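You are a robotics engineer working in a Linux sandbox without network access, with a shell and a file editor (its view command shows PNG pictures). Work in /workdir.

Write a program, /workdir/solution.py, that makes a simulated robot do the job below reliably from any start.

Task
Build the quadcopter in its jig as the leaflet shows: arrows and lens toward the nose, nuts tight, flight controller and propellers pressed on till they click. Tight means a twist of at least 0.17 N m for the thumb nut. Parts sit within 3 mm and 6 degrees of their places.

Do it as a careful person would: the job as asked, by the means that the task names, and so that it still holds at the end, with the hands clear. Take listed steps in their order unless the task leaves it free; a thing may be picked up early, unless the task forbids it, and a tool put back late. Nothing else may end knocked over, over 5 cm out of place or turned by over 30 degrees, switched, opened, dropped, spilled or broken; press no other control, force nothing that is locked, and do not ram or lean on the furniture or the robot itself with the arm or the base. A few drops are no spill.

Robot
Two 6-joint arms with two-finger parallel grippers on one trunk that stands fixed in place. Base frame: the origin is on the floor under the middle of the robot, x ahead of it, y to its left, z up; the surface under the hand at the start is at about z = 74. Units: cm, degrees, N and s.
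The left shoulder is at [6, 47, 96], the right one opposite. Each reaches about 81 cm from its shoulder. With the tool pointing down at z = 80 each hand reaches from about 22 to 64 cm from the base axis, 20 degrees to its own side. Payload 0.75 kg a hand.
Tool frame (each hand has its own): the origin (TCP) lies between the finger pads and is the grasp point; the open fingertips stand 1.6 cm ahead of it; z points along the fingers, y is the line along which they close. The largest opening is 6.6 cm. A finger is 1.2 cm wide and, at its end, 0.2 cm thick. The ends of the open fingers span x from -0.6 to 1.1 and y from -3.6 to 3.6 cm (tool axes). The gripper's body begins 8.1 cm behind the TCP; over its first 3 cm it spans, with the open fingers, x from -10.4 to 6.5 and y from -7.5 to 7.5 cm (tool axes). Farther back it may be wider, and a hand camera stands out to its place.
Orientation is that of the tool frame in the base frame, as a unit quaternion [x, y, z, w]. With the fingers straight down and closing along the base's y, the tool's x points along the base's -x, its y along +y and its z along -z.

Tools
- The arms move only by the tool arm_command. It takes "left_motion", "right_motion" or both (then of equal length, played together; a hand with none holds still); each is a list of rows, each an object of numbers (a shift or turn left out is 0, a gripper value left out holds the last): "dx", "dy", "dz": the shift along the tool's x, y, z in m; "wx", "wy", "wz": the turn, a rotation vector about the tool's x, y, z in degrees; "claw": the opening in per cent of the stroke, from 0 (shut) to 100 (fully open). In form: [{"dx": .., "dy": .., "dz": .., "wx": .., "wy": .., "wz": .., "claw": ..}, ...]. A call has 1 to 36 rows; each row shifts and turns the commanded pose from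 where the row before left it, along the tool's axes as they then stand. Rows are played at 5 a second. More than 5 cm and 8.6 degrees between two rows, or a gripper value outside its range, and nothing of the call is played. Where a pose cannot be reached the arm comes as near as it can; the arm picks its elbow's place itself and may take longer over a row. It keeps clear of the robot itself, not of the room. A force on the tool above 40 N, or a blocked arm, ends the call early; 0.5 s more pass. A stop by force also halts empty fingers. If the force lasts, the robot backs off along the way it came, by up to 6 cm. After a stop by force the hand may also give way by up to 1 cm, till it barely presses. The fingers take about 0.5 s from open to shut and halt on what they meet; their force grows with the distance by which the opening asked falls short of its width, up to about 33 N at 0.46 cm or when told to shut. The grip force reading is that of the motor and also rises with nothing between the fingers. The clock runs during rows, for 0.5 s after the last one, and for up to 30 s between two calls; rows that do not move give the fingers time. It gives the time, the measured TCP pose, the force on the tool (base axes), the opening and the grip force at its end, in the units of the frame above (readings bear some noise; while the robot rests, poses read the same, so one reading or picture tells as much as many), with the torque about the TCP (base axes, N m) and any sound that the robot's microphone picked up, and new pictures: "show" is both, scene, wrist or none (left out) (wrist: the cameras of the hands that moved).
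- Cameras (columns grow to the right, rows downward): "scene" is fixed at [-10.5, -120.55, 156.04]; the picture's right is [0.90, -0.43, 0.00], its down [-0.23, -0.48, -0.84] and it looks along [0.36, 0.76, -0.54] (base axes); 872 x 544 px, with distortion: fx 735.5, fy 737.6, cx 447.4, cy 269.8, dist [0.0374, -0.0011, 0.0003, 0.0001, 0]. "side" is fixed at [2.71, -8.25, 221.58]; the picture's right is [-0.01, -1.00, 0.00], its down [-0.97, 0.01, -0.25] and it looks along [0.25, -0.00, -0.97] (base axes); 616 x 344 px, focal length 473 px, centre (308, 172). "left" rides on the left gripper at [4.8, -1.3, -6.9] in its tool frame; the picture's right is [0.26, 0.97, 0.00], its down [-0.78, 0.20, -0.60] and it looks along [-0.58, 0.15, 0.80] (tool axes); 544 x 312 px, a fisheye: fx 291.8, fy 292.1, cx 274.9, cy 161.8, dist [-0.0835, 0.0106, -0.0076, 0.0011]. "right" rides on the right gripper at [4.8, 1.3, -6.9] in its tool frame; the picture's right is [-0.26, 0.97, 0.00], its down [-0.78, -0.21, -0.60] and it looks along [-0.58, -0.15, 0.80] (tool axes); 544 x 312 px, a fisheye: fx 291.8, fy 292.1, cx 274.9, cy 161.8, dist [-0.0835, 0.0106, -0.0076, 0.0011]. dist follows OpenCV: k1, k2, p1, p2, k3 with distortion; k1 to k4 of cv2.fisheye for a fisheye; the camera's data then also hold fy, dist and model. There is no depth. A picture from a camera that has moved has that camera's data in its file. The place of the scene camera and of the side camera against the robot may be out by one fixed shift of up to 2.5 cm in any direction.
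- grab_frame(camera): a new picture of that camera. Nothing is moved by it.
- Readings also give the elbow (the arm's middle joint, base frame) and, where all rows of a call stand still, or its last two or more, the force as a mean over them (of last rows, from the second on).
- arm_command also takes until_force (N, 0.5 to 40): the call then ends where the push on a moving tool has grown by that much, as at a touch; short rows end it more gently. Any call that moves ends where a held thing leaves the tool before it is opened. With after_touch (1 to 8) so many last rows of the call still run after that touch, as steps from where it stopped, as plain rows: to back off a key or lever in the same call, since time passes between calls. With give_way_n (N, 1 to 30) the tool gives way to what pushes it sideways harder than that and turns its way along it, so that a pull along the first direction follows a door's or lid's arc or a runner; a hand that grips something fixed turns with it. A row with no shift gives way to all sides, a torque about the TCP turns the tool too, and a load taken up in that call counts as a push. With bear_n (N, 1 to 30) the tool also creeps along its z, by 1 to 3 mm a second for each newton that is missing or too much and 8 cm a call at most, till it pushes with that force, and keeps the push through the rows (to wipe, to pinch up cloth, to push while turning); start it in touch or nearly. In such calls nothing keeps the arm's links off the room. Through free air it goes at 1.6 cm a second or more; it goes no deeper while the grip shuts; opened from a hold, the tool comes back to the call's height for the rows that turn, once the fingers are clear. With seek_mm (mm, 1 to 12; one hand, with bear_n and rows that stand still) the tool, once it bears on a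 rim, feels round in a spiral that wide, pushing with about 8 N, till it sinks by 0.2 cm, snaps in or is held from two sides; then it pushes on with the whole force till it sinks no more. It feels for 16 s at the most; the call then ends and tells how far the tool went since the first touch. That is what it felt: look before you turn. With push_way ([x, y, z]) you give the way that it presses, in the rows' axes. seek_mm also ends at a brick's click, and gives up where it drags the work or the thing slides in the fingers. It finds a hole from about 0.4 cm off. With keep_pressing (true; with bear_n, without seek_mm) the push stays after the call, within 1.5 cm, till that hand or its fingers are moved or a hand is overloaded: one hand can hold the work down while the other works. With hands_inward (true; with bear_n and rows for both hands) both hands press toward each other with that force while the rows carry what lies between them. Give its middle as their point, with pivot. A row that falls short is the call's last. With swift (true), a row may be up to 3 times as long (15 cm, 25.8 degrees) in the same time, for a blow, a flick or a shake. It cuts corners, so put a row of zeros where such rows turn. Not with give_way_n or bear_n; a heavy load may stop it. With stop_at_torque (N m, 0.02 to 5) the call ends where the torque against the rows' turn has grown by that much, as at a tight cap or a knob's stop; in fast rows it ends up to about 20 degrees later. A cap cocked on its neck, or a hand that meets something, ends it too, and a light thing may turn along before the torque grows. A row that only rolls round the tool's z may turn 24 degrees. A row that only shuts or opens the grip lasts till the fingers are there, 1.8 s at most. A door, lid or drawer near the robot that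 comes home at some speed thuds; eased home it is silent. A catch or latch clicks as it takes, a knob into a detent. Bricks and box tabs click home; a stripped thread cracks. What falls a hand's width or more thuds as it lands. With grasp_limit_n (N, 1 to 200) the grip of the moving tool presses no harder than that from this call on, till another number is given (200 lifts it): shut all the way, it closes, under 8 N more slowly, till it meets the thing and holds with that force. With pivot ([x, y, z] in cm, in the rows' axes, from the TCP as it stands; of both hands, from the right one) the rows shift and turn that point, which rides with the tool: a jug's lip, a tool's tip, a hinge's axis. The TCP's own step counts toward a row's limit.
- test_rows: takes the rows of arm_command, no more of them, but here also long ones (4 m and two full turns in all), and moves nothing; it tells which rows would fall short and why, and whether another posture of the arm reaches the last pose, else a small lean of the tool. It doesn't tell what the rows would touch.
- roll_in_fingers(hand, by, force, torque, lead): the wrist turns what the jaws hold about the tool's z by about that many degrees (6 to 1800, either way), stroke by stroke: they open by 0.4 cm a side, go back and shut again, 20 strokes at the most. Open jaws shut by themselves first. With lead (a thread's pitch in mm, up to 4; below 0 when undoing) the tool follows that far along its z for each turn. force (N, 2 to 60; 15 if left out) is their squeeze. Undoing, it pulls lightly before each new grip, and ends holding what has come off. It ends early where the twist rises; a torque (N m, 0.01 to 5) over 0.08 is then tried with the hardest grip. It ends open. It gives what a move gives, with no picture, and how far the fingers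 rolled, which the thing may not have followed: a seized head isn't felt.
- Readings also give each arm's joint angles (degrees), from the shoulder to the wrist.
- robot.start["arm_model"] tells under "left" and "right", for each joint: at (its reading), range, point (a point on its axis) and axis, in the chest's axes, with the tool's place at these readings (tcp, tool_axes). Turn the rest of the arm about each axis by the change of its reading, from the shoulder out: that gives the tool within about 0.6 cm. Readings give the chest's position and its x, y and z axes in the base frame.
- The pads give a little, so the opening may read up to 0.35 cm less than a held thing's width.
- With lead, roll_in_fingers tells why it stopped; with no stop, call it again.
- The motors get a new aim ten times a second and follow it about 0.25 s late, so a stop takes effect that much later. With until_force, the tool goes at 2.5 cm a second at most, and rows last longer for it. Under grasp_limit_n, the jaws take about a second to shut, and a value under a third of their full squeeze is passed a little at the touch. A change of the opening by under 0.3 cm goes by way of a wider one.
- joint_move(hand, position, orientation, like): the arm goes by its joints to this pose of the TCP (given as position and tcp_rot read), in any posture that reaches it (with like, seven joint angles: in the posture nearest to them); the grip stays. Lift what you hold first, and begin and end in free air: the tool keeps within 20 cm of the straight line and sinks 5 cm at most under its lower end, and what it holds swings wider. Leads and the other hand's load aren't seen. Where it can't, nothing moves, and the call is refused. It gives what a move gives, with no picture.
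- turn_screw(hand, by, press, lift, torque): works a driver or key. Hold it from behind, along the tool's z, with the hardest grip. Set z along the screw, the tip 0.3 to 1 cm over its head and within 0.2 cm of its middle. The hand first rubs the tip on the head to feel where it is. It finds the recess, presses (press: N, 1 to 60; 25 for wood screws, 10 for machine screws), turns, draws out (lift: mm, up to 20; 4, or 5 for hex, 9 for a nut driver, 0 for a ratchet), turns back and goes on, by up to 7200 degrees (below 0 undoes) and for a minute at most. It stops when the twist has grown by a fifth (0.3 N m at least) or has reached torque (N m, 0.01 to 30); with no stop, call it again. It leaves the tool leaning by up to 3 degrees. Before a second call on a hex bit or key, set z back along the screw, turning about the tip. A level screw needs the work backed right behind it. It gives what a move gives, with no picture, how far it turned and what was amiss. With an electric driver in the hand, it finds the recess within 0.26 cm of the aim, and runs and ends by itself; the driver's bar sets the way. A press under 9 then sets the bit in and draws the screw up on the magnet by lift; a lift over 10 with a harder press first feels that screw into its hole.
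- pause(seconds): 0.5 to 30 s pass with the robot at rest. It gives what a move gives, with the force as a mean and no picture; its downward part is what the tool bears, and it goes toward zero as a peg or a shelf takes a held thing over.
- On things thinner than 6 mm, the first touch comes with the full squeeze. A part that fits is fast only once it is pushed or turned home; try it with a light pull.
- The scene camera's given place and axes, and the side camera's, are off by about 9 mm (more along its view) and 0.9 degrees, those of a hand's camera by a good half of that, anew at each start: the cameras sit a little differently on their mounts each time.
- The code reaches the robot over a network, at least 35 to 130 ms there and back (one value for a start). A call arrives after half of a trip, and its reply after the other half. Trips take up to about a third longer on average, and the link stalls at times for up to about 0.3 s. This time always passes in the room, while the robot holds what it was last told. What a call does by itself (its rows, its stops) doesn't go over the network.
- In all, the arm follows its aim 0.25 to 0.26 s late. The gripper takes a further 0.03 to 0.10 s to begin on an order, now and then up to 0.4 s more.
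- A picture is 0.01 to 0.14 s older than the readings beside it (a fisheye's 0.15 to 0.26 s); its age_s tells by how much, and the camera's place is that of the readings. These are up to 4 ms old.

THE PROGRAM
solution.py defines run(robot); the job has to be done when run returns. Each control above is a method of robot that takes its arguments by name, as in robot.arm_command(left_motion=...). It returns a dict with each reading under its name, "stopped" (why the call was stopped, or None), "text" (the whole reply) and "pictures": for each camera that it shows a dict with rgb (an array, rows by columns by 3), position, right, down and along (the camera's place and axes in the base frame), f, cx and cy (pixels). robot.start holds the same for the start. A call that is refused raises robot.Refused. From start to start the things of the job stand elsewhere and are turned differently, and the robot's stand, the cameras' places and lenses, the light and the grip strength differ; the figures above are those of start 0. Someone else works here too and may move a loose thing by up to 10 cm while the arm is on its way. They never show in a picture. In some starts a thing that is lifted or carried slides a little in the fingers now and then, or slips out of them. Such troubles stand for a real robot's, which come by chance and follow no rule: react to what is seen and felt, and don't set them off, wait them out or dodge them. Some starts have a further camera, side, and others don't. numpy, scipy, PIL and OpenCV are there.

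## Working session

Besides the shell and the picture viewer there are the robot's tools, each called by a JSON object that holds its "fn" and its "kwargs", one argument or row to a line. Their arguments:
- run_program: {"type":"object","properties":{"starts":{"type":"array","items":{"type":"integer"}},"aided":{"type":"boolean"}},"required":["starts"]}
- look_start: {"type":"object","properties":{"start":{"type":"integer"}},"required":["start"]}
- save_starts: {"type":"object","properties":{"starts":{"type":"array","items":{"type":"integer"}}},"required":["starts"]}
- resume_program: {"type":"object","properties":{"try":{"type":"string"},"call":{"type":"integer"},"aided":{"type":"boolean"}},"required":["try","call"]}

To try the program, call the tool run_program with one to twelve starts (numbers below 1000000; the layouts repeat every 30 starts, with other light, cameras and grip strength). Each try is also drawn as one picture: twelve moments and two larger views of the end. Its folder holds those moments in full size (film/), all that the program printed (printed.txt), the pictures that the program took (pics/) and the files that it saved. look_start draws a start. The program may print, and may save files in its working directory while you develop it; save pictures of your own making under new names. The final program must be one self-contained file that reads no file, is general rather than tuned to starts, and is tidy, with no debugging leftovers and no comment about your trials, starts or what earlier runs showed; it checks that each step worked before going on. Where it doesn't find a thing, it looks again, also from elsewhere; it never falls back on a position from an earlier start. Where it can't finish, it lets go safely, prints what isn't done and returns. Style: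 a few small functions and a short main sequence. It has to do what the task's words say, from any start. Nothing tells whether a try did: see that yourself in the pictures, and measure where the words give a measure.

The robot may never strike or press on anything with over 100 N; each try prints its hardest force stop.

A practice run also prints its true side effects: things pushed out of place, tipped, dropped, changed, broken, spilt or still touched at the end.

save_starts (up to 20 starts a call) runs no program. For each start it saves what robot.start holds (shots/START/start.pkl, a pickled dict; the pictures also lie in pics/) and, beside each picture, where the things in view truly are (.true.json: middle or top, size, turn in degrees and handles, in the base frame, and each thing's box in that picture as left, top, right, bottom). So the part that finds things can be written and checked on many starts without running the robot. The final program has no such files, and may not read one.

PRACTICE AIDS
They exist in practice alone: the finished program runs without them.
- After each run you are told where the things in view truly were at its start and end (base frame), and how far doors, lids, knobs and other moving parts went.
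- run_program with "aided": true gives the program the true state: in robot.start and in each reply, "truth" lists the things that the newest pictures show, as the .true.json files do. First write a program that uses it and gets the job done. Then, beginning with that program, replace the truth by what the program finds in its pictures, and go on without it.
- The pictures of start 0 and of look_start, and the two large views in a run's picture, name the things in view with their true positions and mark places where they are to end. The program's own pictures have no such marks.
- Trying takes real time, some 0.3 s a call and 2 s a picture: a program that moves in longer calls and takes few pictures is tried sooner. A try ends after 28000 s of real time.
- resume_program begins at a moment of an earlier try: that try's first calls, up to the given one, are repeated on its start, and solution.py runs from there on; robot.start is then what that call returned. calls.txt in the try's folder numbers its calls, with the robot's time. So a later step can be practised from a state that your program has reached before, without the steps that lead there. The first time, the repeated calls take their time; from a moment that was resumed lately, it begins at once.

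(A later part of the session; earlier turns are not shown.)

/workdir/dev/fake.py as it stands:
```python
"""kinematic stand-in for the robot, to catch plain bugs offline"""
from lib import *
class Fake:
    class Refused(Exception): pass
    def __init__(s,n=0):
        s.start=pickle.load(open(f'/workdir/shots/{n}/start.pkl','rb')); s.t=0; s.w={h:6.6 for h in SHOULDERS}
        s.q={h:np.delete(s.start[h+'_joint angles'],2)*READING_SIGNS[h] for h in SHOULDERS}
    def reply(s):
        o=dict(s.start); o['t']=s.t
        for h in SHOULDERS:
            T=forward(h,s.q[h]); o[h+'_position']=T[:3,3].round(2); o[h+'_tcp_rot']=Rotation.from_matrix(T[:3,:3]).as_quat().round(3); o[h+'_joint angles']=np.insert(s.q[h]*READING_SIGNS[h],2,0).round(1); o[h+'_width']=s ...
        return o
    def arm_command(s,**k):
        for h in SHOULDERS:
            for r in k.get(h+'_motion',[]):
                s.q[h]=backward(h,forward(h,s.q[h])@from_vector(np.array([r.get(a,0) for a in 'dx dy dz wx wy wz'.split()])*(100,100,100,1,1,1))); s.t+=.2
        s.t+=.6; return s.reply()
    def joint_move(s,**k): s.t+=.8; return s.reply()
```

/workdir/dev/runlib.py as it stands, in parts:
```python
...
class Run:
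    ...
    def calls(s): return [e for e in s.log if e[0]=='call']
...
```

```bash
cd /workdir && cat src/f_space.py src/g_survey.py src/h_parts.py src/i_grips.py src/j_moves.py
```

```text
# ---------------------------------------------------------------- keeping clear

@lru_cache(maxsize=64)
def surface(model, spacing):
    """Points spread over a model's faces."""
    points = []
    for solid in model.solids:
        for corners in solid.points[solid.faces]:
            n = int(norm(corners - np.roll(corners, 1, 0), axis=1).max() / spacing * 2) + 1
            points.append(np.array([(i, j, n - i - j) for i in range(n + 1) for j in range(n + 1 - i)]) @ corners / n)
    points = np.concatenate(points)
    return points[np.unique(np.rint(points / spacing), axis=0, return_index=True)[1]]


GRIPPER = Model(box(-2.6, 3.1, -7.5, 7.5, -10.5, -7.8, 'black'), box(-10.5, -2, -3.1, 3.1, -14, -9.5, 'black'),
                box(-3.5, 3.5, -3.5, 3.5, -23, -10.5, 'black'),
                Solid([(x, y, z) for x, z in ((3, -7.6), (5.2, -6.2), (6.7, -7.5), (5.5, -9.5)) for y in (-2.6, 2.6)], 'black'))
BODY = surface(GRIPPER, 1.1)
FINGERS = np.r_[surface(Model(*fingers_model(0.02).solids[::2]), 0.35), surface(Model(*fingers_model(0.02).solids[1::2]), 0.7)]


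def gripper_points(opening):
    return np.r_[FINGERS + np.sign(FINGERS[:, 1:2]) * (0, opening / 2, 0), BODY]


def clearance(points, bodies, enough=3.0, floor=TABLE):
    """The least distance of some points from the table and from some bodies."""
    least = min(enough, points[:, 2].min() - floor)
    for model, T in bodies:
        local = move(inv(T), points)
        local = local[((local > model.low - least) & (local < model.high + least)).all(1)] if least > 0 else local[:0]
        for solid, centre, radius in zip(model.solids, model.centres, model.radii) if len(local) else ():
            near = local[norm(local - centre, axis=1) < radius + least]
            if len(near):
                least = min(least, (near @ solid.planes[:, :3].T + solid.planes[:, 3]).max(1).min())
    return least


def raised(hand, q, height):
    """The posture with the tool higher up and drawn in as far as that needs."""
    T = lifted(forward(hand.side, q), height)
    inward = unit((SHOULDERS[hand.side] - T[:3, 3]) * (1, 1, 0))
    postures = (backward(hand.side, pose(inward * way) @ T) for way in (0, height / 3, height))
    return next((p for p in postures if p is not None and p[2] > min(q[2], 30) - 1 and p[4] > 5), q - (0, height, 0, 0, 0, 0))


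def route(hand, goal, bodies, points):
    """Postures that lead to the goal with as much room as its two ends leave."""
    def room(q):
        return clearance(move(hand.pose(q), points), bodies)

    def worst(path):
        steps = [np.linspace(a, b, int(abs(b - a).max() / 2.5) + 3)[1:-1] for a, b in itertools.pairwise(path)]
        return min(room(q) - min(3.0, *(near + 0.2 * norm(q - end) for end, near in ends)) for q in np.concatenate(steps))

    ends, tried = [(q, room(q)) for q in (hand.q, goal)], []
    for up, down in ((0, 0), (4, 0), (0, 4), (4, 4), (8, 8), (14, 14), (22, 22)):
        path = [hand.q] + [raised(hand, q, height) for q, height in ((hand.q, up), (goal, down)) if height] + [goal]
        tried.append((worst(path), path[1:]))
        if tried[-1][0] > -0.3:
            break
    return max(tried, key=lambda item: item[0])[1]


def viewpoints(hand, point, distances, leans=(0, 20, 40), swings=(0,), rolls=range(-180, 180, 30)):
    """Postures in which the camera sees a point past the fingers, with their distance and lean."""
    sight = inv(pose(hand.camera[:3, 3], rot('y', -22)))
    bearing = np.degrees(np.arctan2(*(np.asarray(point) - SHOULDERS[hand.side])[1::-1]))
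    for distance, lean, swing, roll in itertools.product(distances, leans, swings, rolls):
        R = rot('z', bearing + swing) @ rot('y', 180 - lean) @ rot('z', roll)
        q = hand.reach(pose(point - distance * R[:, 2], R) @ sight)
        if q is not None:
            yield q, distance, lean


# ---------------------------------------------------------------- learning the arms' errors and the table

UNEXPLORED = (Model(box(20, 95, -75, 75, 0, 7, 'table'),
                    Solid([(x, y, z) for x, z in ((60, 0), (70, 30), (95, 30), (95, 0)) for y in (-45, 45)], 'white')),
              flat(0, 0, TABLE))
SURVEY = [(33, -5), (33, 22), (33, 46), (50, 56), (50, 34), (50, 10), (67, -3), (67, 22), (67, 45)]


class Kind:
    """How things of one kind lie about: their rests, the point they stand on and the doubt in their pose."""

    def __init__(self, yaws, doubt=(0.3, 0.3, 0.15, 1, 1, 6), rests=(np.eye(4),), foot=(0, 0, 0), step=1):
        self.yaws, self.doubt, self.rests, self.foot, self.step = yaws, np.diag(np.square(doubt)), rests, foot, step


ANY_YAW, SQUARE = range(0, 360, 8), range(-16, 17, 2)
KINDS = dict(
    jig=Kind(SQUARE), leaflet=Kind(SQUARE, (0.5, 0.5, 0.1, 0.3, 2, 2), step=3), rack=Kind(SQUARE, step=2), rail=Kind(SQUARE, step=2),
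    arm=Kind(range(0, 360, 4), (0.3, 0.3, 0.6, 6, 4, 3), [pose((0, 0, 0.6), rot('y', -4.5))], (MOTOR, 0, 0)),
    propeller=Kind(range(0, 180, 4), (0.3, 0.3, 0.15, 3, 4, 3), step=2),
    board=Kind(ANY_YAW), controller=Kind(ANY_YAW), camera=Kind(ANY_YAW, (0.3, 0.3, 0.15, 1, 1, 12)), plate=Kind(range(0, 90, 6)),
    spacer=Kind([0], (0.3, 0.3, 0.15, 1, 1, 0.01)), nut=Kind([0], (0.3, 0.3, 0.15, 1, 1, 0.01)))


class Thing:
    def __init__(self, name, T):
        self.name, self.model, self.T = name, MODELS[name], T
        self.kind = name.split()[-1]
        self.doubt, self.fixed, self.mounted = KINDS[self.kind].doubt, name in ('jig', 'leaflet', 'rack', 'rail'), name == 'jig'

    @property
    def body(self):
        return self.model, self.T


class Bench:
    """The two hands and all that is known to be on the table."""

    def __init__(self, robot):
        self.hands = [Hand(robot, side) for side in ('left', 'right')]
        self.jig, self.things, self.active = None, [], None

    def bodies(self, *without):
        return [thing.body for thing in self.things if thing not in without] or [UNEXPLORED]

    def go(self, hand, goal, opening=None):
        """Takes a hand to a posture, with the other one out of the way."""
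        other = self.hands[hand is self.hands[0]]
        if not other.parked:
            self.park(other)
        self.travel(hand, goal, opening)

    def travel(self, hand, goal, opening=None):
        points = gripper_points(OPEN if opening is not None else hand.opening)
        if hand.load:
            points = np.r_[points, move(hand.held, surface(hand.load.model, 0.7))]
        hand.follow(route(hand, goal, self.bodies(hand.load), points), opening=opening)
        hand.anchor()
        hand.parked = False

    def park(self, hand):
        self.travel(hand, np.array([35 if hand.side == 'left' else -35, -15, 110, 0, 70, 0.0]))
        hand.parked = True

    def clear_viewpoints(self, hand, point, *args, **options):
        points, bodies = gripper_points(OPEN), self.bodies()
        return [item for item in viewpoints(hand, point, *args, **options)
                if clearance(move(hand.pose(item[0]), points), bodies) > 2]

    def look_at(self, hand, point, distance):
        """A picture of a point from about this distance, as steep and as soon as can be had."""
        options = self.clear_viewpoints(hand, point, distance * np.array([1, 1.2, 1.5]), leans=(10, 25, 40, 50))
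        if options:
            self.go(hand, min(options, key=lambda o: abs(o[0] - hand.q).max() / 6 + o[1] + o[2] / 2)[0], OPEN)
            return hand.look()


def calibrate(bench):
    """Finds the errors of both arms, and the jig's place, that explain all sightings of the jig."""
    def residuals(x):
        jig, found = inv(flat(x[0], x[1], TABLE, x[2])), []
        for hand, errors in zip(bench.hands, x[3:].reshape(2, -1) * ERROR_DOUBT):
            hand.errors = errors
            found += [weight @ to_vector(jig @ hand.camera_at(raw) @ seen) for raw, seen, weight in hand.sightings]
        return np.concatenate([x[3:], *found])

    start = np.r_[bench.jig.T[:2, 3], yaw_of(bench.jig.T), *(hand.errors / ERROR_DOUBT for hand in bench.hands)]
    x = least_squares(residuals, start, loss='soft_l1', f_scale=3, max_nfev=25, ftol=1e-4).x
    bench.jig.T = flat(x[0], x[1], TABLE, x[2])
    residuals(x)


def sight_jig(bench, hand, view):
    """Looks for the jig in a picture and, if it is there, notes how it lies to the camera."""
    def guesses():
        if bench.jig:
            yield bench.jig.T
        for _, T in Mosaic([view]).search(MODELS['jig'], np.eye(4), range(-12, 13, 4), np.ones(CELLS), 2, step=3):
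            yield T

    for T in guesses():
        for reach, spread in ((36, 2.5), (14, 1.0), (6, 0.5)):
            fit = Fit(view, [(MODELS['jig'], T)], T, spread * np.array([1, 1, 1, 2, 2, 2]), reach=reach)
            T = fit.T
        if fit.score > 0.45 and fit.count > 150:
            bench.jig = bench.jig or Thing('jig', T)
            doubt = 4 * fit.doubt + np.diag(np.array([0.03, 0.03, 0.03, 0.06, 0.06, 0.06]) ** 2)
            hand.sightings.append((view.raw, inv(view.T) @ T, np.linalg.cholesky(inv(doubt)).T))
            return True
    return False


def learn_arm(bench, hand):
    """Views the jig from many postures to learn where the hand truly is; gives the pictures."""
    views, way = [], np.sign(SHOULDERS[hand.side][1])
    for y in (0, -10, 10):
        middle = bench.jig.T[:3, 3] if bench.jig else np.array([48, 4 * way, TABLE])
        views.append(bench.look_at(hand, middle + (0, way * y, 0), 34))
        if sight_jig(bench, hand, views[-1]):
            break
    else:
        raise Unfinished('the jig was not found')
    calibrate(bench)
    options = bench.clear_viewpoints(hand, bench.jig.T[:3, 3], (22, 30, 42), (10, 30, 50), (-35, 0, 35), range(-150, 151, 60))
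    postures, chosen = np.array([q for q, _, _ in options]), [hand.q]
    for _ in range(9):
        apart = norm((postures[:, None] - chosen) / (20, 15, 25, 30, 30, 130), axis=2).min(1)
        chosen.append(postures[apart.argmax()])
    for q in sorted(chosen[1:], key=lambda q: q[5] * np.sign(-hand.q[5] or 1)):
        bench.go(hand, q, OPEN)
        views.append(hand.look())
        if sight_jig(bench, hand, views[-1]):
            calibrate(bench)
    if len(hand.sightings) < 5:
        raise Unfinished('the jig was not seen well enough')
    return views


# ---------------------------------------------------------------- finding the parts

FIXTURES = ['leaflet', 'rack', 'rail']
PARTS = (['orange arm', 'silver arm', 'orange propeller', 'white propeller'] * 2 + ['spacer', 'nut'] * 4
         + ['power board', 'flight controller', 'camera', 'top plate'])
VIEW_DOUBT = np.diag(np.array([0.15, 0.15, 0.1, 0.2, 0.2, 0.3]) ** 2)


def observe(thing, view, others, reach=10, least=0.35):
    """Corrects a thing's pose from a picture that shows it; gives the fit."""
    fit = Fit(view, [thing.body], thing.T, thing.doubt + VIEW_DOUBT, others, reach, spacing=2.0)
    if fit.score > least and fit.count > 20:
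        thing.T, thing.doubt = fit.T, 3 * fit.doubt
    return fit


def confirm(thing, views, others):
    """Fits a thing to the pictures that show it best and tells how well they bear it out."""
    corners = move(thing.T, surface(thing.model, thing.model.radii.max() / 3))
    corners = corners[corners[:, 2] < TABLE + 8]

    def worth(view):
        way = view.T[:3, 3] - corners.mean(0)
        return view.sees(view.pixels(corners)).mean() ** 2 * unit(way)[2] / norm(way)

    best = [view for view in sorted(views, key=worth)[-4:] if worth(view) > 0.003][::-1]
    scores = sorted(observe(thing, view, others).score for view in best)
    return np.mean(scores[-2:]) if scores else 0.0


def candidates(mosaic, name, allowed, count):
    """Places where the mosaic may show a thing of this name, as (score, thing)."""
    kind = KINDS[name.split()[-1]]
    for rest in kind.rests:
        for score, T in mosaic.search(MODELS[name], rest, kind.yaws, allowed, count, kind.step):
            yield score, Thing(name, lifted(T, min(mosaic.ground[cells_of(move(T, kind.foot))], 1.3)))


def identify(bench, views, groups, allowed):
    """Finds the things named in some pictures, group by group, and adds them to the bench."""
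    mosaic, explained, found = Mosaic(views), [], []
    for names in groups:
        for thing in bench.things[len(explained):]:
            explained.append(thing)
            mosaic.explain(*thing.body)
        taken, missing = mosaic.ground > 1.5, list(names)
        ranked = [(score * confirm(thing, views, bench.bodies()) ** 2, thing) for name in set(names)
                  for score, thing in candidates(mosaic, name, allowed & ~taken, 2 * names.count(name) + 1)]
        for merit, thing in sorted(ranked, key=lambda item: -item[0]):
            area = plan_of(*thing.body)[1] >= 0
            thing.merit = merit,
            if merit > 0.12 and thing.name in missing and taken[area].mean() < 0.3:
                taken |= area
                missing.remove(thing.name)
                found.append(thing)
                bench.things.append(thing)
            else:
                bench.rejected.append(thing)
    return found


# ---------------------------------------------------------------- choosing a grip

class Hold:
    """Where the fingers may take a part: between which heights, how wide it is there, and from which sides."""

    def __init__(self, tip, top, width, azimuths, x=0.0, slides=(0,), cost=0.0, fine=True):
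        self.tip, self.top, self.width, self.azimuths = tip, top, width, azimuths
        self.x, self.slides, self.cost, self.fine = x, slides, cost, fine

    def tool(self, azimuth, tilt, slide):
        """The tool's pose in the part's frame."""
        R = rot('y', 180 - tilt)
        lowest = min((R @ (x, 0, FINGERTIP))[2] for x in (-0.08, 0.88))
        pad = R @ (PAD_MIDDLE, 0, FINGERTIP - (self.top - self.tip) / 2)
        return flat(self.x, 0, 0, azimuth) @ pose((slide - pad[0], 0, self.tip - lowest), R)


FINGERTIP, PAD_MIDDLE = 1.65, 0.28
ALL_ROUND, ACROSS = range(0, 360, 15), (0, 180)
TILTS = (0, 7, -7, 13, -13, 19, -19, 24, -24, 29, -29, 34, -34, 39, -39, 44)
HOLDS = dict(
    arm=[Hold(0.0, 0.42, 1.4, ACROSS, x=0.3), Hold(0.0, 0.42, 1.4, ACROSS, x=-1.1, cost=2),
         Hold(0.7, 2.27, 2.74, ALL_ROUND, x=MOTOR, fine=False)],
    board=[Hold(0.33, 1.1, 3.7, ACROSS, slides=(0, 0.9, -0.9))],
    controller=[Hold(0.25, 1.2, 3.6, (0, 90, 180, 270), slides=(0, 0.8, -0.8))],
    camera=[Hold(1.45, 2.8, 2.4, ACROSS)],
    spacer=[Hold(1.4, 2.6, 1.28, ALL_ROUND)],
    plate=[Hold(0.33, 1.15, 2.48, ALL_ROUND)],
    nut=[Hold(0.25, 1.25, 2.16, ALL_ROUND)],
    propeller=[Hold(0.25, 1.33, 1.58, ACROSS), Hold(0.88, 1.33, 1.58, ACROSS, cost=4, fine=False)])


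class Grip:
    """A hand's hold on a part; tool is the tool's pose in the part's frame."""

    def __init__(self, hand, hold, tool, cost):
        self.hand, self.width, self.tool, self.cost = hand, hold.width, tool, cost

    def strain(self, T, lifts):
        """How awkward the arm is with the part at a pose and lifted off it; inf beyond reach."""
        worst = 0.0
        for lift in (0, *lifts):
            q = self.hand.reach(lifted(T, lift) @ self.tool)
            if q is None:
                return np.inf
            margin = np.minimum(q - LIMITS[0], LIMITS[1] - q)
            worst = max(worst, (np.maximum(1 - margin / (10, 5, 12, 10, 20, 8), 0) ** 2).sum() * 4)
        return worst

    def gap(self, T, bodies):
        """The room beside the part for each finger; 0 where the hand doesn't fit."""
        tool = T @ self.tool
        if clearance(move(tool, BODY), bodies) < 0.9:
            return 0.0
        for gap in (1.0, 0.7, 0.45, 0.25):
            points = [move(lifted(tool, 0.15 + up), gripper_points(self.width + 2 * way)[:len(FINGERS)] + (shift, 0, 0))
                      for up, way, shift in ((0, gap, gap / 3), (0, gap, -gap / 3), (0, 0, 0), (1, gap, 0))]
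            if clearance(np.concatenate(points), bodies, 0.3) > 0.02:
                return gap
        return 0.0


def crowding(gap):
    return 3 * (1 - gap) ** 2 if gap else np.inf


def grips_for(bench, thing, T, lifts, fine):
    """All grips that reach a thing at a pose, the easiest first."""
    found = []
    for hold, hand in itertools.product(HOLDS[thing.kind], bench.hands):
        if (hold.fine or not fine) and norm(move(T, (hold.x, 0, 0)) - SHOULDERS[hand.side]) < 82:
            for azimuth, tilt, slide in itertools.product(hold.azimuths, TILTS, hold.slides):
                grip = Grip(hand, hold, hold.tool(azimuth, tilt, slide), hold.cost + abs(tilt) / 6 + abs(slide))
                grip.cost += grip.strain(T, lifts)
                found += [grip] * bool(grip.cost < np.inf)
    return sorted(found, key=lambda grip: grip.cost)


def choose_grip(bench, thing, goals, lift, fine):
    """The best grip that takes a thing to one of the goals, given as (cost, pose); with that goal."""
    def gap(grip, T):
        key = grip.width, (T @ grip.tool + 1e-6).round(2).tobytes()
        if key not in gaps:
            gaps[key] = grip.gap(T, bodies)
        return gaps[key]

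    bodies, gaps, best = bench.bodies(thing), {}, (np.inf, None, None)
    for grip in grips_for(bench, thing, thing.T, (3,), fine):
        if grip.cost >= best[0]:
            break
        options = sorted(((grip.cost + cost + grip.strain(T, (lift,)), n) for n, (cost, T) in enumerate(goals)))
        if options[0][0] < best[0]:
            grip.room = grip.gap(thing.T, bodies)
            for cost, n in options:
                if cost + crowding(grip.room) >= best[0]:
                    break
                best = min(best, (cost + crowding(grip.room) + crowding(gap(grip, goals[n][1])), grip, goals[n][1]),
                           key=lambda option: option[0])
    return best


# ---------------------------------------------------------------- the places of the parts

class Seat:
    """A part's place in the jig; entry is how far above it the part meets what guides it."""

    def __init__(self, name, x, y, z, yaw, entry, turns=(0,)):
        self.name, self.T, self.entry, self.turns = name, flat(x, y, z, yaw), entry, turns

    def goals(self, jig):
        unlike_leaflet = 9 if 'propeller' in self.name else 0
        return [(unlike_leaflet * (turn % 180 > 0), jig @ self.T @ flat(0, 0, 0, turn)) for turn in self.turns]


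def on_posts(name, z):
    return [Seat(name, POST * a, POST * b, z, 0, POST_TOP - z, ALL_ROUND) for a, b in CORNERS]


SEATS = [
    *(Seat('silver arm' if a == b else 'orange arm', POST * a, POST * b, DECK, np.degrees(np.arctan2(b, a)), POST_TOP - DECK)
      for a, b in CORNERS),
    Seat('power board', 0, 0, DECK + 0.42, 0, POST_TOP - DECK - 0.42),
    Seat('flight controller', 0, 0, DECK + 1.52, 0, 0.45),
    Seat('camera', -5.215, 0, DECK, 0, 1.05),
    *on_posts('spacer', DECK + 0.62),
    Seat('top plate', 0, 0, DECK + 3.22, 0, POST_TOP - DECK - 3.22, (0, 90, 180, 270)),
    *on_posts('nut', DECK + 3.42),
    *(Seat('white propeller' if a == b else 'orange propeller', 9 * a, 9 * b, DECK + 2.27, -45 * a * b, 1.13, ALL_ROUND)
      for a, b in CORNERS)]


# ---------------------------------------------------------------- picking up and setting down

HELD_DOUBT = np.array([0.12, 0.05, 0.12, 1.0, 2.5, 1.0])


def backed(T, way):
    return T @ pose((0, 0, -way))


def settle(hand, goal, across, height):
    """Steers the tool to a pose against the joints' friction; tells whether it got near enough."""
    for step in (1.0, 0.4, 0.4, 0.4, 0.4):
        hand.line(goal, step)
        miss = move(hand.T, (0, 0, 1)) - move(goal, (0, 0, 1))
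        print('    settle', miss)
        if norm(miss[:2]) < across and abs(miss[2]) < height:
            return True
    return False


def see_load(bench, hand, view):
    """Corrects how the load lies in the fingers; gives the fit."""
    tool = view.T @ inv(hand.camera)
    pads = tool @ pose((PAD_MIDDLE, 0, 1.1))
    fit = Fit(view, [(hand.load.model, tool @ hand.held)], pads, HELD_DOUBT, bench.bodies(hand.load), reach=12, spacing=2.0)
    print('    load', hand.load.name, round(fit.score, 2), fit.count, to_vector(inv(pads) @ fit.T))
    if fit.score > 0.35:
        hand.held = inv(tool) @ fit.T @ inv(pads) @ tool @ hand.held
    hand.load.T = tool @ hand.held
    return fit


def see_jig(bench, hand, view):
    """The jig's pose as this hand finds it here."""
    built = [thing for thing in bench.things if thing.mounted]
    fit = Fit(view, [thing.body for thing in built], bench.jig.T, (0.15, 0.15, 0.1, 0.2, 0.2, 0.3), bench.bodies(*built), reach=8)
    print('    jig', round(fit.score, 2), fit.count, to_vector(inv(bench.jig.T) @ fit.T), np.sqrt(np.diag(fit.doubt)))
    return fit.T if fit.score > 0.35 else bench.jig.T


def pick(bench, thing, grip):
    """Takes a thing with a grip; tells whether the hand holds it."""
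    hand, others = grip.hand, bench.bodies(thing)
    above = next(q for way in (6, 4, 3) if (q := hand.reach(backed(thing.T @ grip.tool, way))) is not None) 
    bench.go(hand, above, OPEN)
    before = thing.T
    fit = observe(thing, hand.look(), others, reach=24)
    print('    close', thing.name, round(fit.score, 2), fit.count, to_vector(inv(before) @ thing.T))
    hand.line(backed(thing.T @ grip.tool, 2.2), opening=grip.width + 2 * max(grip.room - 0.2, 0.25))
    before = thing.T
    fit = observe(thing, hand.look(), others)
    print('    near', thing.name, round(fit.score, 2), fit.count, to_vector(inv(before) @ thing.T))
    settle(hand, thing.T @ grip.tool, 0.15, 0.1)
    before = thing.T
    fit = observe(thing, hand.look(), others)
    print('    at', thing.name, round(fit.score, 2), fit.count, to_vector(inv(before) @ thing.T))
    hand.load, hand.held = thing, inv(hand.T) @ thing.T
    hand.fingers(0)
    print('    opening', hand.opening, 'force', hand.reply[f'{hand.side}_grasp_force'], 'held', to_vector(grip.tool @ hand.held))
    pad = move(inv(grip.tool), (0, 0, 0))
    hand.held = pose((0, pad[1] - hand.held[1, 3], 0)) @ hand.held
    hand.line(lifted(hand.T, 3))
    see_load(bench, hand, hand.look())
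    see_load(bench, hand, hand.look())


def release(hand, gap=0.35):
    hand.fingers(hand.opening + 2 * gap + 0.2)
    hand.load = None
```

```bash
cd /workdir && cat dev/x_log.py dev/build.py dev/runlib.py dev/show.py dev/x_e1.py dev/x_e2.py dev/x_e3.py dev/lib.py dev/x_survey.py dev/sub.py
```

```text
import pickle, time, base64, zlib, traceback
np.set_printoptions(suppress=True, linewidth=200, precision=3)
LOG, POINTS, STATE = [], [], None
class Logged:
    def __init__(s, robot):
        s.r = robot; s.start = robot.start; s.Refused = robot.Refused; s.n = 0; s.t = robot.start['t']
    def __getattr__(s, name):
        def call(**k):
            o = getattr(s.r, name)(**k); s.n += 1; s.t = o.get('t', s.t)
            LOG.append(('call', s.n, name, k, {a: b for a, b in o.items() if a != 'pictures'}))
            if o.get('stopped') and 'touch' not in o['stopped']: print('  STOPPED', s.n, name, o['stopped'][:150])
            return o
        return call
_look = Hand.look
def look(self, *a, **k):
    v = _look(self, *a, **k); v.n = self.robot.n; v.side = self.side
    LOG.append(('view', self.robot.n, self.side, dict(T=v.T, raw=v.raw, opening=self.opening, camera=self.camera, gain=v.gain, pic={a: b for a, b in self.reply['pictures'][self.side].items() if a != 'rgb'})))
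    return v
Hand.look = look
_play = Hand.play
def play(self, aims, *a, **k):
    r0, a0 = self.raw, self.aim
    o = _play(self, aims, *a, **k)
    LOG.append(('play', self.robot.n, self.side, dict(raw0=r0, aim0=a0, aim=self.aim, raw=self.raw, heading=self.heading.copy(), q=self.q)))
    return o
Hand.play = play
_fit = Fit.__init__
def _name(m): return next((k for k, v in MODELS.items() if v is m), None)
def fit_init(self, view, *a, **k):
    _fit(self, view, *a, **k)
    if hasattr(view, 'n') and hasattr(self, 'last'):
        LOG.append(('fit', view.n, view.side, dict(names=[_name(m) for m, T in self.bodies], T=self.T, score=self.score, count=self.count, pixels=self.last.pixels.astype(np.float32), good=self.agreement > .4)))
Fit.__init__ = fit_init
def state_of(bench):
    things = list(bench.things)
    if bench.jig and bench.jig not in things: things.append(bench.jig)
    def enc(x):
        if isinstance(x, Thing):
            if x not in things: things.append(x)
            return ('@thing', things.index(x))
        if isinstance(x, Hand): return ('@hand', bench.hands.index(x))
        if isinstance(x, Model): return ('@model', _name(x))
        if isinstance(x, list): return [enc(y) for y in x]
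        if isinstance(x, tuple): return tuple(enc(y) for y in x)
        if isinstance(x, dict): return {k: enc(y) for k, y in x.items()}
        return x
    d = lambda o, skip: {k: enc(v) for k, v in vars(o).items() if k not in skip}
    s = dict(bench=d(bench, ('hands', 'robot', 'views')), hands=[d(h, ('robot', 'reply')) for h in bench.hands])
    s['things'] = [d(t, ()) for t in things]; s['n'] = getattr(bench.hands[0].robot, 'n', 0)
    return pickle.loads(pickle.dumps(s))
def restore(bench, s):
    things = [Thing(t['name'], t['T']) for t in s['things']]
    def dec(x):
        if isinstance(x, tuple) and len(x) == 2 and isinstance(x[0], str) and x[0][:1] == '@':
            return things[x[1]] if x[0] == '@thing' else bench.hands[x[1]] if x[0] == '@hand' else MODELS[x[1]]
        if isinstance(x, list): return [dec(y) for y in x]
        if isinstance(x, tuple): return tuple(dec(y) for y in x)
        if isinstance(x, dict): return {k: dec(y) for k, y in x.items()}
        return x
    for o, d in [(bench, s['bench']), *zip(bench.hands, s['hands']), *zip(things, s['things'])]:
        for k, v in d.items(): setattr(o, k, dec(v))
    bench.hands[0].robot.n = s['n']
def checkpoint(bench, label):
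    s = state_of(bench); POINTS.append((label, s)); print(f"[{s['n']}] t={bench.hands[0].robot.t:.0f} {label}")
def save(**more):
    pickle.dump(dict(log=LOG, points=POINTS, **more), open('log.pkl', 'wb'))
def begin(robot):
    robot = Logged(robot)
    if STATE:
        pic = dict(rgb=np.zeros((9, 9, 3), np.uint8), f=1, fy=1, cx=1, cy=1, dist=[0] * 4, right=(1, 0, 0), down=(0, 1, 0), along=(0, 0, 1), position=(0, 0, 0))
        robot.start = dict(robot.start, pictures=dict(left=pic, right=pic))
    bench = Bench(robot)
    if STATE: restore(bench, pickle.loads(zlib.decompress(base64.b64decode(STATE))))
    return robot, bench
"""build.py [extra files] [--state file.pkl | run:label]"""
import sys,glob,pickle,zlib,base64
sys.path.insert(0,'/workdir/dev')
def source(extra=()):
    return ''.join(open(f).read() for f in sorted(glob.glob('/workdir/src/*.py')))+''.join('\n'+open(f).read() for f in extra)
if __name__=='__main__':
    a=sys.argv[1:]; st=None
    if '--state' in a:
        k=a.index('--state'); w=a[k+1]; a=a[:k]
        if w.endswith('.pkl'): st=pickle.load(open(w,'rb'))
        else:
            d,label=w.split(':'); d=sorted(glob.glob('/workdir/runs/'+d+('' if '_' in d else '_*')))[0]
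            st=[s for l,s in pickle.load(open(d+'/log.pkl','rb'))['points'] if (str(s['n'])==label if label.isdigit() else label in l)][-1]
        print('resume at call',st['n'])
    s=source(a).rstrip()+'\n'
    if st: s=s.replace('STATE = [], [], None','STATE = [], [], '+repr(base64.b64encode(zlib.compress(pickle.dumps(st)))))
    compile(s,'solution.py','exec'); open('/workdir/solution.py','w').write(s)
from lib import *
import os,re,json
from fake import Fake
exec(open('/workdir/dev/x_log.py').read().split('_look = ')[0]); _s=open('/workdir/dev/x_log.py').read()
exec('def _name(m): return next((k for k, v in MODELS.items() if v is m), None)\n'+_s[_s.index('def state_of'):])
class Run:
    def __init__(s,d):
        s.d=d if d.startswith('/') else sorted(glob.glob('/workdir/runs/'+d+('' if '_' in d else '_*')))[0]
        s.data=pickle.load(open(s.d+'/log.pkl','rb')); s.log=s.data['log']; s.points=s.data['points']; s.start=int(re.search(r'start(\d+)',s.d).group(1))
        fs=[f for f in glob.glob(s.d+'/pics/*.png') if re.search(r'/\d+_(left|right).png',f) and not os.path.basename(f).startswith('000_')]
        fs.sort(key=lambda f:int(os.path.basename(f).split('_')[0])); s.meta=[e for e in s.log if e[0]=='view']
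        s.files=fs[len(fs)-len(s.meta):] if len(s.meta) else []
    def bench(s,k=-1):
        b=Bench(Logged(Fake(s.start%30)))
        if isinstance(k,str): k=[i for i,p in enumerate(s.points) if k in p[0]][-1]
        restore(b,s.points[k][1])
        if len(b.hands[0].errors)==19:
            for h in b.hands: h.errors=h.errors[:18]; h.sightings=[(a,T@pose((0,0,-.4)),w) for a,T,w in h.sightings]
            calibrate(b)
        return b
    def view(s,i,b=None):
        _,n,side,m=s.meta[i]; v=View(dict(m['pic'],rgb=cv2.imread(s.files[i])[...,::-1].copy()),m['gain'])
        v.T,v.raw,v.side,v.n,v.opening,cam=m['T'],m['raw'],side,n,m['opening'],m['camera']
        if b: v.hand=h=b.hands[side=='right']; v.T=h.camera_at(v.raw); cam=h.camera
        v.cam=cam; v.tool=v.T@inv(cam); v.hide(fingers_model(round(v.opening,1)),inv(cam),3); return v
    def views(s,b=None): return [s.view(i,b) for i in range(len(s.meta))]
    def at(s,n): return int(np.argmin([abs(e[1]-n) for e in s.meta]))
    def calls(s): return [e for e in s.log if e[0]=='call']
def image(v,sc=1): return draw(v,[],sc)
NAMES={'orange motor arm':'orange arm','silver motor arm':'silver arm','nose camera':'camera','red spacer':'spacer'}
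def true_things(s):
    out={}
    for f in glob.glob(f'/workdir/shots/{s%30}/pics/*.true.json'):
        for t in json.load(open(f))['things']: out[tuple(t['centre'])]=(NAMES.get(t['name'],t['name']),np.array(t['centre']),t['yaw'])
    return list(out.values())
"""show.py run first_call last_call [cols] [scale] [-p plain] [-c crop]"""
import sys; sys.path.insert(0,'/workdir/dev')
from runlib import *
a=[x for x in sys.argv[1:] if x[0]!='-']; r=Run(a[0]); lo,hi=int(a[1]),int(a[2]); cols=int(a[3]) if len(a)>3 else 3; sc=float(a[4]) if len(a)>4 else 1.15
ims=[];lab=[]
for i,e in enumerate(r.meta):
    if not lo<=e[1]<=hi: continue
    im=cv2.resize(np.clip(cv2.imread(r.files[i])*np.float32(e[3]['gain']*np.ones(3))[::-1],0,255).astype(np.uint8),None,fx=sc,fy=sc,interpolation=cv2.INTER_CUBIC); l=f'{e[1]}{e[2][0]}'
    fits=[f[3] for f in r.log if f[0]=='fit' and f[1]==e[1]][-3:]
    for f in fits if '-p' not in sys.argv else []:
        l+=f" {f['score']:.2f}"
        for p,g in zip(f['pixels'],f['good']): cv2.circle(im,tuple(np.rint(((p+.5)*sc-.5)*16).astype(int).tolist()),11,(0,255,0) if g else (255,0,255),-1,cv2.LINE_AA,4)
    im=im[::-1,::-1]
    if '-c' in sys.argv: im=im[int(20*sc):int(290*sc),int(135*sc):int(405*sc)]
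    ims.append(im.copy()); lab.append(l)
mont(ims,cols,labels=lab)

def run(robot):
    robot, bench = begin(robot)
    try:
        bench.rejected = []
        seat = SEATS[7]
        for name, near in (('spacer', (46.9, -24.5)),):
            thing = min((t for t in bench.things if t.name == name), key=lambda t: norm(t.T[:2, 3] - near))
            seat = SEATS[8]
            seat.T[2, 3] = DECK; seat.entry = POST_TOP - DECK
            cost, grip, goal = choose_grip(bench, thing, seat.goals(bench.jig.T), seat.entry + 1, True)
            hand = grip.hand; print(cost, hand.side, tilt_of(grip.tool), grip.room)
            pick(bench, thing, grip)
            bench.go(hand, hand.reach(lifted(goal, seat.entry + 1.5) @ inv(hand.held)))
            view = hand.look(); see_load(bench, hand, view); J = see_jig(bench, hand, view)
            hand.line(lifted(J @ inv(bench.jig.T) @ goal, seat.entry + 0.5) @ inv(hand.held))
            view = hand.look(); see_load(bench, hand, view); J = see_jig(bench, hand, view)
            bench.goal = J @ inv(bench.jig.T) @ goal; bench.active = hand
            checkpoint(bench, 'hover')
    finally:
        save()

def run(robot):
    robot, bench = begin(robot)
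    try:
        hand = bench.active; top = lifted(bench.goal, POST_TOP - DECK); rng = np.random.default_rng(0)
        where = lambda: (hand.T @ hand.held)[:3, 3] - top[:3, 3]
        for k in range(22):
            off = rng.uniform(-.25, .25, 2) * (k > 3)
            at = lambda z: pose((*off, z)) @ top @ inv(hand.held)
            hand.line(at(0.9)); hand.line(at(0.3), .3); track = [where()]
            for z in (0.1, -0.1, -0.3, -0.6, -1.0):
                hand.line(at(z), .1); track.append(where())
            print(k, (off * 10).round(1), ' | '.join('%.1f %.1f %.1f' % tuple(10 * p) for p in track), hand.reply['right_contact_force'])
            hand.line(lifted(hand.T, 0.6 - where()[2]), .5)
        view = hand.look(); see_load(bench, hand, view); J = see_jig(bench, hand, view)
    finally:
        save()

def run(robot):
    robot, bench = begin(robot)
    try:
        hand = bench.active; top = lifted(bench.goal, POST_TOP - DECK); rng = np.random.default_rng(0)
        q0 = hand.reach(lifted(top, 1.5) @ inv(hand.held)); s = np.ones(6); print(q0)
        base = hand.to_raw(q0) + hand.lead(q0, s); J = jacobian(hand.side, q0, top[:3, 3])[:3]; print(J * 10)
        for d, mode in ((1.0, 0), (2.0, 0), (2.0, 1), (4.0, 0)):
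            R, C, S = [], [], []
            for k in range(10):
                aim = base + rng.uniform(-.2, .2, 6)
                start = aim - s * d - 2 * (hand.lead(q0, s) - hand.lead(q0, 0))
                if mode == 0:
                    hand.play([start], rest=1); hand.play([aim], rest=1)
                else:
                    hand.play([start, start, start, aim, aim, aim - (hand.lead(q0, s) - hand.lead(q0, 0))])
                R.append(hand.raw - aim + hand.lead(q0, s)); r = hand.raw
                hand.play([hand.raw + hand.lead(q0, np.array([0, .8, 0, 0, 0, 0]))], rest=1); C.append(hand.raw - r); r = hand.raw
                hand.play([hand.aim + (0, .7, 0, 0, 0, 0)]); S.append(hand.raw - r)
            R, C, S = map(np.array, (R, C, S))
            print('d', d, mode, 'mean', R.mean(0), 'sd', R.std(0), 'tip sd mm', (R @ J.T).std(0) * 10)
            print('   centre', C.mean(0), C.std(0)); print('   shoulder', S.mean(0), S.std(0))
    finally:
        save()
import sys,pickle,glob,time; sys.path.insert(0,'/workdir/dev')
for _f in sorted(glob.glob('/workdir/src/*.py')): exec(compile(open(_f).read(),_f,'exec'))
from mont import mont
np.set_printoptions(suppress=True,linewidth=200,precision=3)
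def finger_mask(rgbs):
    m=np.max([r.max(2) for r in rgbs],0)<95
    m=cv2.morphologyEx(m.astype(np.uint8),cv2.MORPH_CLOSE,np.ones((7,7)))
    return cv2.dilate(m,np.ones((9,9)))>0
def draw(view,outlines,sc=2,crop=None,size=None):
    im=cv2.resize(np.clip(view.rgb,0,255).astype(np.uint8)[...,::-1],None,fx=sc,fy=sc,interpolation=cv2.INTER_CUBIC)
    for o in outlines:
        if not len(o.points): continue
        off,q=o.matches(2)
        for p,d,w in zip(o.pixels,off,q):
            cv2.circle(im,tuple(np.rint(((p+.5)*sc-.5)*16).astype(int).tolist()),14,(0,255,0) if w>.2 and abs(d)<1 else (255,0,255),-1,cv2.LINE_AA,4)
    if crop is not None:
        c=np.clip(np.array(crop[:2]),crop[2],np.array([544,312])-crop[2]); x,y=((c-crop[2])*sc).astype(int); w=int(2*crop[2]*sc); im=im[y:y+w,x:x+w]
    return im[::-1,::-1].copy()
def dimfit(build,p0,views,Ts,fixed=(),iters=5,sig=0.3,spread=(1,1,1,5,5,5),reach=(4,3,2,2,2,2,2,2),others=None):
    p=dict(p0); names=[k for k in p if k not in fixed]; Ts=list(Ts); T0=list(Ts)
    for it in range(iters):
        m=build(p); n=len(names); H=np.zeros((n+6*len(views),)*2); b=np.zeros(len(H)); dE=[]
        for k in names:
            m2=build({**p,k:p[k]+1e-3}); dE.append((np.concatenate([s2.points[s.edges] for s,s2 in zip(m.solids,m2.solids)])-m.ends))
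        rs=[]
        for i,(v,T) in enumerate(zip(views,Ts)):
            o=Outline(v,[(m,T)],others[i] if others else (),2.0)
            if len(o.points)<8: H[n+6*i:n+6*i+6,n+6*i:n+6*i+6]+=np.eye(6); continue
            off,q=o.matches(reach[it]); w=q/(1+(off/(.35*reach[it]))**2)**2*.5
            J=np.zeros((len(off),len(H))); J[:,n+6*i:n+6*i+6]=o.jacobian(T)
            for j,d in enumerate(dE):
                dd=(d[o.edge,0]*(1-o.share[:,None])+d[o.edge,1]*o.share[:,None])@T[:3,:3].T
                J[:,j]=((v.pixels(o.points+dd)-o.pixels)*o.normals).sum(1)/1e-3
            H+=(J.T*w)@J; b+=(J.T*w)@off; rs.append(np.sqrt((w*off**2).sum()/w.sum()))
            P=np.array(spread,float)**-2; ii=np.arange(n+6*i,n+6*i+6); H[ii,ii]+=P; b[ii]-=P*to_vector(inv(T0[i])@T)
        for j,k in enumerate(names): H[j,j]+=sig**-2; b[j]-=(p[k]-p0[k])/sig**2
        d=np.linalg.solve(H,b)
        for j,k in enumerate(names): p[k]+=d[j]
        Ts=[T@from_vector(d[n+6*i:n+6*i+6]) for i,T in enumerate(Ts)]
    sd=np.sqrt(np.diag(inv(H)))
    print('rms',np.mean(rs).round(3),', '.join(f'{k}={p[k]:.3f}±{sd[j]:.3f}' for j,k in enumerate(names)))
    return p,Ts

PAL=np.array([(135,180,158),(40,40,40),(235,235,235),(200,0,0),(255,130,0),(220,200,0),(0,60,255),(0,90,30)])
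def mosaic_image(m,k=1): return (m.shares[k]@PAL).astype(np.uint8)[::-1,::-1,::-1].copy()

def run(robot):
    robot, bench = begin(robot)
    try:
        for hand in bench.hands:
            learn_arm(bench, hand)
            print(hand.side, len(hand.sightings), to_vector(bench.jig.T), robot.n, robot.t)
            way = np.sign(SHOULDERS[hand.side][1])
            for x, y in SURVEY:
                if bench.look_at(hand, np.array([x, way * y, TABLE]), 30) is None: print('no view', x, y)
        checkpoint(bench, 'survey')
    finally:
        save()
def sub(p,*pairs):
    s=open('/workdir/'+p).read()
    for a,b in zip(pairs[::2],pairs[1::2]):
        assert a in s,a
        s=s.replace(a,b)
    open('/workdir/'+p,'w').write(s)
def between(p,a,b,new):
    s=open('/workdir/'+p).read(); i=s.index(a); j=s.index(b,i+1) if b else len(s)
    open('/workdir/'+p,'w').write(s[:i]+new+s[j:])
```

```bash
cd /workdir && cat runs/013_start0/printed.txt | head -40; cat runs/012_start0/printed.txt | head -40; tail -5 runs/013_start0/calls.txt; python3 - <<'E'
import sys; sys.path.insert(0,'/workdir/dev')
from runlib import *
r=Run('013'); c=r.calls(); print(c[5][3]); print(c[5][4])
E
```

```text
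[39.976 50.648 49.72   0.214 79.915 43.073]
[[-6.344 -2.079 -4.003 -2.705 -3.283  0.009]
 [ 7.482 -1.743 -3.356  3.241 -2.749  0.05 ]
 [ 0.    -9.81  -5.097  0.053  0.054 -0.   ]]
d 1.0 0 mean [ 0.035 -0.075  0.413  0.002 -0.191 -0.166] sd [0.219 0.453 0.757 0.118 0.445 0.275] tip sd mm [1.793 1.39  1.741]
   centre [ 0.006  0.119  0.016  0.008  0.151 -0.004] [0.019 0.117 0.135 0.038 0.181 0.03 ]
   shoulder [-0.002  0.293  0.115  0.017 -0.415 -0.016] [0.02  0.23  0.184 0.042 0.264 0.045]
d 2.0 0 mean [ 0.163  0.091  0.086 -0.02  -0.031 -0.112] sd [0.16  0.384 0.802 0.159 0.344 0.201] tip sd mm [1.639 1.884 1.374]
   centre [-0.012  0.239 -0.148  0.042  0.246 -0.008] [0.012 0.182 0.302 0.048 0.316 0.03 ]
   shoulder [-0.002  0.315  0.064 -0.043 -0.367  0.012] [0.018 0.128 0.112 0.064 0.129 0.027]
d 2.0 1 mean [ 0.179  0.111 -0.292 -0.1    0.164  0.022] sd [0.161 0.373 0.698 0.073 0.32  0.128] tip sd mm [1.765 1.379 1.562]
   centre [-0.011  0.134 -0.079  0.024  0.257  0.006] [0.009 0.139 0.3   0.031 0.259 0.019]
   shoulder [-0.003  0.276  0.008 -0.027 -0.409 -0.012] [0.011 0.158 0.085 0.055 0.163 0.014]
d 4.0 0 mean [ 0.324 -0.062  0.227 -0.081  0.001  0.187] sd [0.167 0.566 1.038 0.104 0.547 0.242] tip sd mm [1.403 1.925 1.686]
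   centre [-0.001  0.171 -0.011  0.017  0.203  0.01 ] [0.016 0.178 0.299 0.045 0.397 0.025]
   shoulder [ 0.002  0.322  0.03  -0.032 -0.314 -0.003] [0.015 0.212 0.105 0.068 0.226 0.03 ]
0 [ 0. -0.] -0.4 -0.2 3.4 | -0.3 -0.1 0.9 | 0.0 0.2 0.2 | -0.2 0.3 -2.6 | -0.0 0.6 -5.8 | -0.0 0.6 -10.2 [1.8, 0.5, 2.6]
1 [-0. -0.] -2.6 -1.2 0.3 | 1.3 1.3 -0.1 | 0.1 0.3 -0.9 | 0.3 0.5 -0.9 | -1.1 -1.4 -7.4 | -0.6 -0.9 -10.8 [1.7, 3.6, 1.8]
2 [0. 0.] -1.0 -0.3 1.6 | -1.9 -0.7 0.1 | 0.4 -0.1 -1.4 | 0.2 0.0 -3.1 | -1.0 -1.3 -7.6 | -0.5 -0.9 -8.3 [-3.9, -3.8, 1.4]
3 [0. 0.] -0.1 -0.4 0.8 | 0.0 0.5 0.5 | 0.3 0.5 0.2 | 0.5 0.5 0.1 | 1.5 0.7 0.1 | 3.5 1.3 -0.5 [5.3, 4.8, 11.0]
4 [0.2 2.2] -0.8 2.0 2.6 | 0.4 2.8 2.3 | 0.0 2.1 0.0 | 0.9 2.3 -0.1 | 1.9 2.6 -0.5 | 2.7 2.5 -0.3 [-0.3, -0.9, 10.5]
5 [ 1.6 -2.5] 1.9 -1.9 4.1 | 2.4 -1.8 3.3 | 2.7 -1.9 1.4 | 3.3 -1.8 0.3 | 3.8 -1.9 -0.9 | 2.4 -3.4 -8.5 [-4.3, -3.6, 2.5]
6 [ 1.8 -2.3] 2.5 -0.1 5.4 | 1.1 -2.3 -0.2 | 0.4 -2.9 -0.2 | 1.0 -2.6 -0.2 | 3.7 -0.3 -0.9 | 2.3 -1.6 -8.1 [-2.0, -1.6, 2.2]
7 [ 1.1 -1.6] 0.1 -1.4 3.0 | 0.5 -2.1 0.4 | 1.0 -1.0 0.2 | 3.2 -0.6 -1.8 | 2.9 -1.5 -3.6 | 3.6 0.1 -6.6 [1.1, 1.7, 3.1]
8 [1.8 0.2] 0.5 0.6 4.8 | 0.0 -0.0 1.2 | 1.7 1.7 0.8 | 2.6 2.1 -0.3 | 4.1 3.0 -0.8 | 4.4 2.6 -0.4 [2.0, 1.2, 8.1]
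9 [-1.  -0.4] -1.8 -0.7 2.8 | -2.4 -1.3 0.9 | -0.9 -0.7 0.2 | 0.3 0.8 0.0 | 0.9 1.1 -0.3 | 1.9 2.2 -0.4 [-6.9, -6.6, 6.5]
10 [-2.4 -1.9] 0.3 -0.6 6.0 | -0.6 0.0 4.4 | -0.2 -0.7 2.2 | -0.7 -1.7 0.0 | 0.9 -0.8 -0.3 | 2.0 -2.3 -5.8 [-1.6, -0.6, 2.8]
11 [0.9 0.7] -1.2 0.1 2.7 | -1.2 0.6 1.1 | -0.2 1.4 0.0 | 0.5 1.1 -0.3 | 2.9 2.2 -0.6 | 3.6 2.3 -0.7 [1.3, 1.7, 9.0]
12 [ 0.6 -0.6] -0.8 -1.0 3.1 | -0.4 -1.0 0.0 | 0.2 -0.3 0.2 | 1.5 0.8 -0.2 | 2.4 -1.3 -5.0 | 3.1 0.2 -8.4 [2.9, 2.7, 1.9]
13 [2.5 2.4] 1.2 2.0 4.8 | 0.5 1.4 0.1 | 2.0 2.8 -0.3 | 2.5 3.3 -0.4 | 2.6 3.4 -0.2 | 5.6 5.4 -0.7 [2.9, 1.2, 8.7]
14 [0.9 0.8] -1.1 0.9 2.6 | 0.1 1.8 2.4 | -0.5 1.1 0.1 | 2.5 2.7 -0.0 | 2.8 2.5 -0.3 | 3.6 2.9 -0.5 [-0.2, 0.7, 9.2]
15 [ 0.9 -0.6] -1.8 -2.2 2.8 | -0.9 -1.6 0.3 | -0.3 -0.9 0.1 | 1.5 -1.6 -0.2 | 1.7 -0.9 -4.5 | 1.9 -1.0 -8.9 [2.6, 3.3, 1.2]
16 [-1.8  1.1] -0.0 2.3 5.5 | -2.4 1.3 0.2 | -2.4 1.3 0.2 | -2.1 1.4 0.1 | 0.1 2.9 -0.2 | 1.6 4.0 -0.2 [0.5, 1.6, 9.6]
17 [ 0.1 -0.9] 1.6 -1.9 4.6 | 0.6 0.5 3.2 | -0.7 -1.1 0.3 | 0.8 0.3 0.0 | 1.9 0.2 -0.7 | 1.5 -1.3 -6.5 [-5.1, -5.0, 1.9]
18 [-0.1  1.9] -1.8 1.8 2.8 | -1.7 1.5 0.9 | -0.5 1.9 1.0 | 0.4 2.7 0.5 | 1.1 2.6 -0.4 | 1.8 3.0 -0.6 [-2.6, -1.8, 8.6]
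19 [ 2.2 -0.7] -0.4 -1.0 5.3 | -1.1 -1.7 0.7 | 0.1 -1.1 0.1 | 0.1 -1.1 0.0 | 0.8 -0.8 -0.4 | 1.9 -1.0 -10.4 [-9.0, -7.3, -0.1]
20 [ 0.4 -0.9] -1.1 -1.5 2.1 | 0.1 -0.4 1.1 | 0.6 -0.1 0.7 | 1.4 0.0 0.3 | 2.0 -1.1 -3.4 | 1.7 -1.2 -7.3 [-5.5, -4.8, 1.7]
21 [ 0.5 -0.8] -0.8 -2.5 2.8 | 0.9 -1.2 2.5 | 1.2 -0.8 2.2 | 1.8 -0.4 0.4 | 1.8 -1.2 -3.2 | 2.5 -0.2 -6.5 [0.0, 0.9, 2.6]
    load spacer 0.42 90 [-0.012 -0.009 -0.038  0.244  2.798 -0.018]
    jig 0.9 446 [-0.014  0.039  0.072  0.178 -0.112 -0.059] [0.015 0.01  0.023 0.095 0.14  0.092]
283 374.7 s arm_command
284 376.1 s arm_command
285 377.4 s arm_command
286 378.4 s arm_command
287 379.2 s arm_command
{'right_motion': [{'dx': 0.0268298, 'dy': -0.0009152, 'dz': 0.0355252, 'wx': 3.2595415, 'wy': 4.9434342, 'wz': 0.2890026}, {'dx': -0.0, 'dy': 0.0, 'dz': 0.0, 'wx': 0.0, 'wy': -0.0, 'wz': -0.0}]}
{'stopped': None, 'text': "t: 222.2\nleft_position: [32.69, 65.4, 104.75]\nleft_tcp_rot: [-0.298, 0.947, 0.027, 0.12]\nleft_contact_force: [0.3, 0.0, 0.5]\nleft_wrist_torque: [-0.05, -0.03, 0.03]\nleft_width: 6.6\nleft_grasp_force: 0.2\nleft_joint angles: [-35.3, -15.6, 0.0, 110.1, 1.3, 71.5, -0.6]\nleft_elbow: [4.1, 45.59, 126.49]\nright_position: [48.79, -10.98, 85.03]\nright_tcp_rot: [0.06, 0.998, 0.011, -0.022]\nright_contact_force: [0.9, 1.2, 1.7]\nright_wrist_torque: [-0.02, -0.05, 0.06]\nright_width: 1.17\nright_grasp_force: 33.2\nright_joint angles: [39.1, 50.1, 0.0, 50.8, 2.8, 80.1, 45.4]\nright_elbow: [26.81, -30.11, 110.69]\nright joints allow a turn about the tool's z of: [130.0, -220.0]\nchest position: [0.0, 0.01, 96.0]\nchest axes: [[1.0, 0.0, 0.0], [0.0, 1.0, 0.0], [0.0, 0.0, 1.0]]", 't': 222.2, 'left_position': [32.69, 65.4, 104.75], 'left_tcp_rot': [-0.298, 0.947, 0.027, 0.12], 'left_contact_force': [0.3, 0.0, 0.5],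 'left_wrist_torque': [-0.05, -0.03, 0.03], 'left_width': 6.6, 'left_grasp_force': 0.2, 'left_joint angles': [-35.3, -15.6, 0.0, 110.1, 1.3, 71.5, -0.6], 'left_elbow': [4.1, 45.59, 126.49], 'right_position': [48.79, -10.98, 85.03], 'right_tcp_rot': [0.06, 0.998, 0.011, -0.022], 'right_contact_force': [0.9, 1.2, 1.7], 'right_wrist_torque': [-0.02, -0.05, 0.06], 'right_width': 1.17, 'right_grasp_force': 33.2, 'right_joint angles': [39.1, 50.1, 0.0, 50.8, 2.8, 80.1, 45.4], 'right_elbow': [26.81, -30.11, 110.69], "right joints allow a turn about the tool's z of": [130.0, -220.0], 'chest position': [0.0, 0.01, 96.0], 'chest axes': [[1.0, 0.0, 0.0], [0.0, 1.0, 0.0], [0.0, 0.0, 1.0]]}
```

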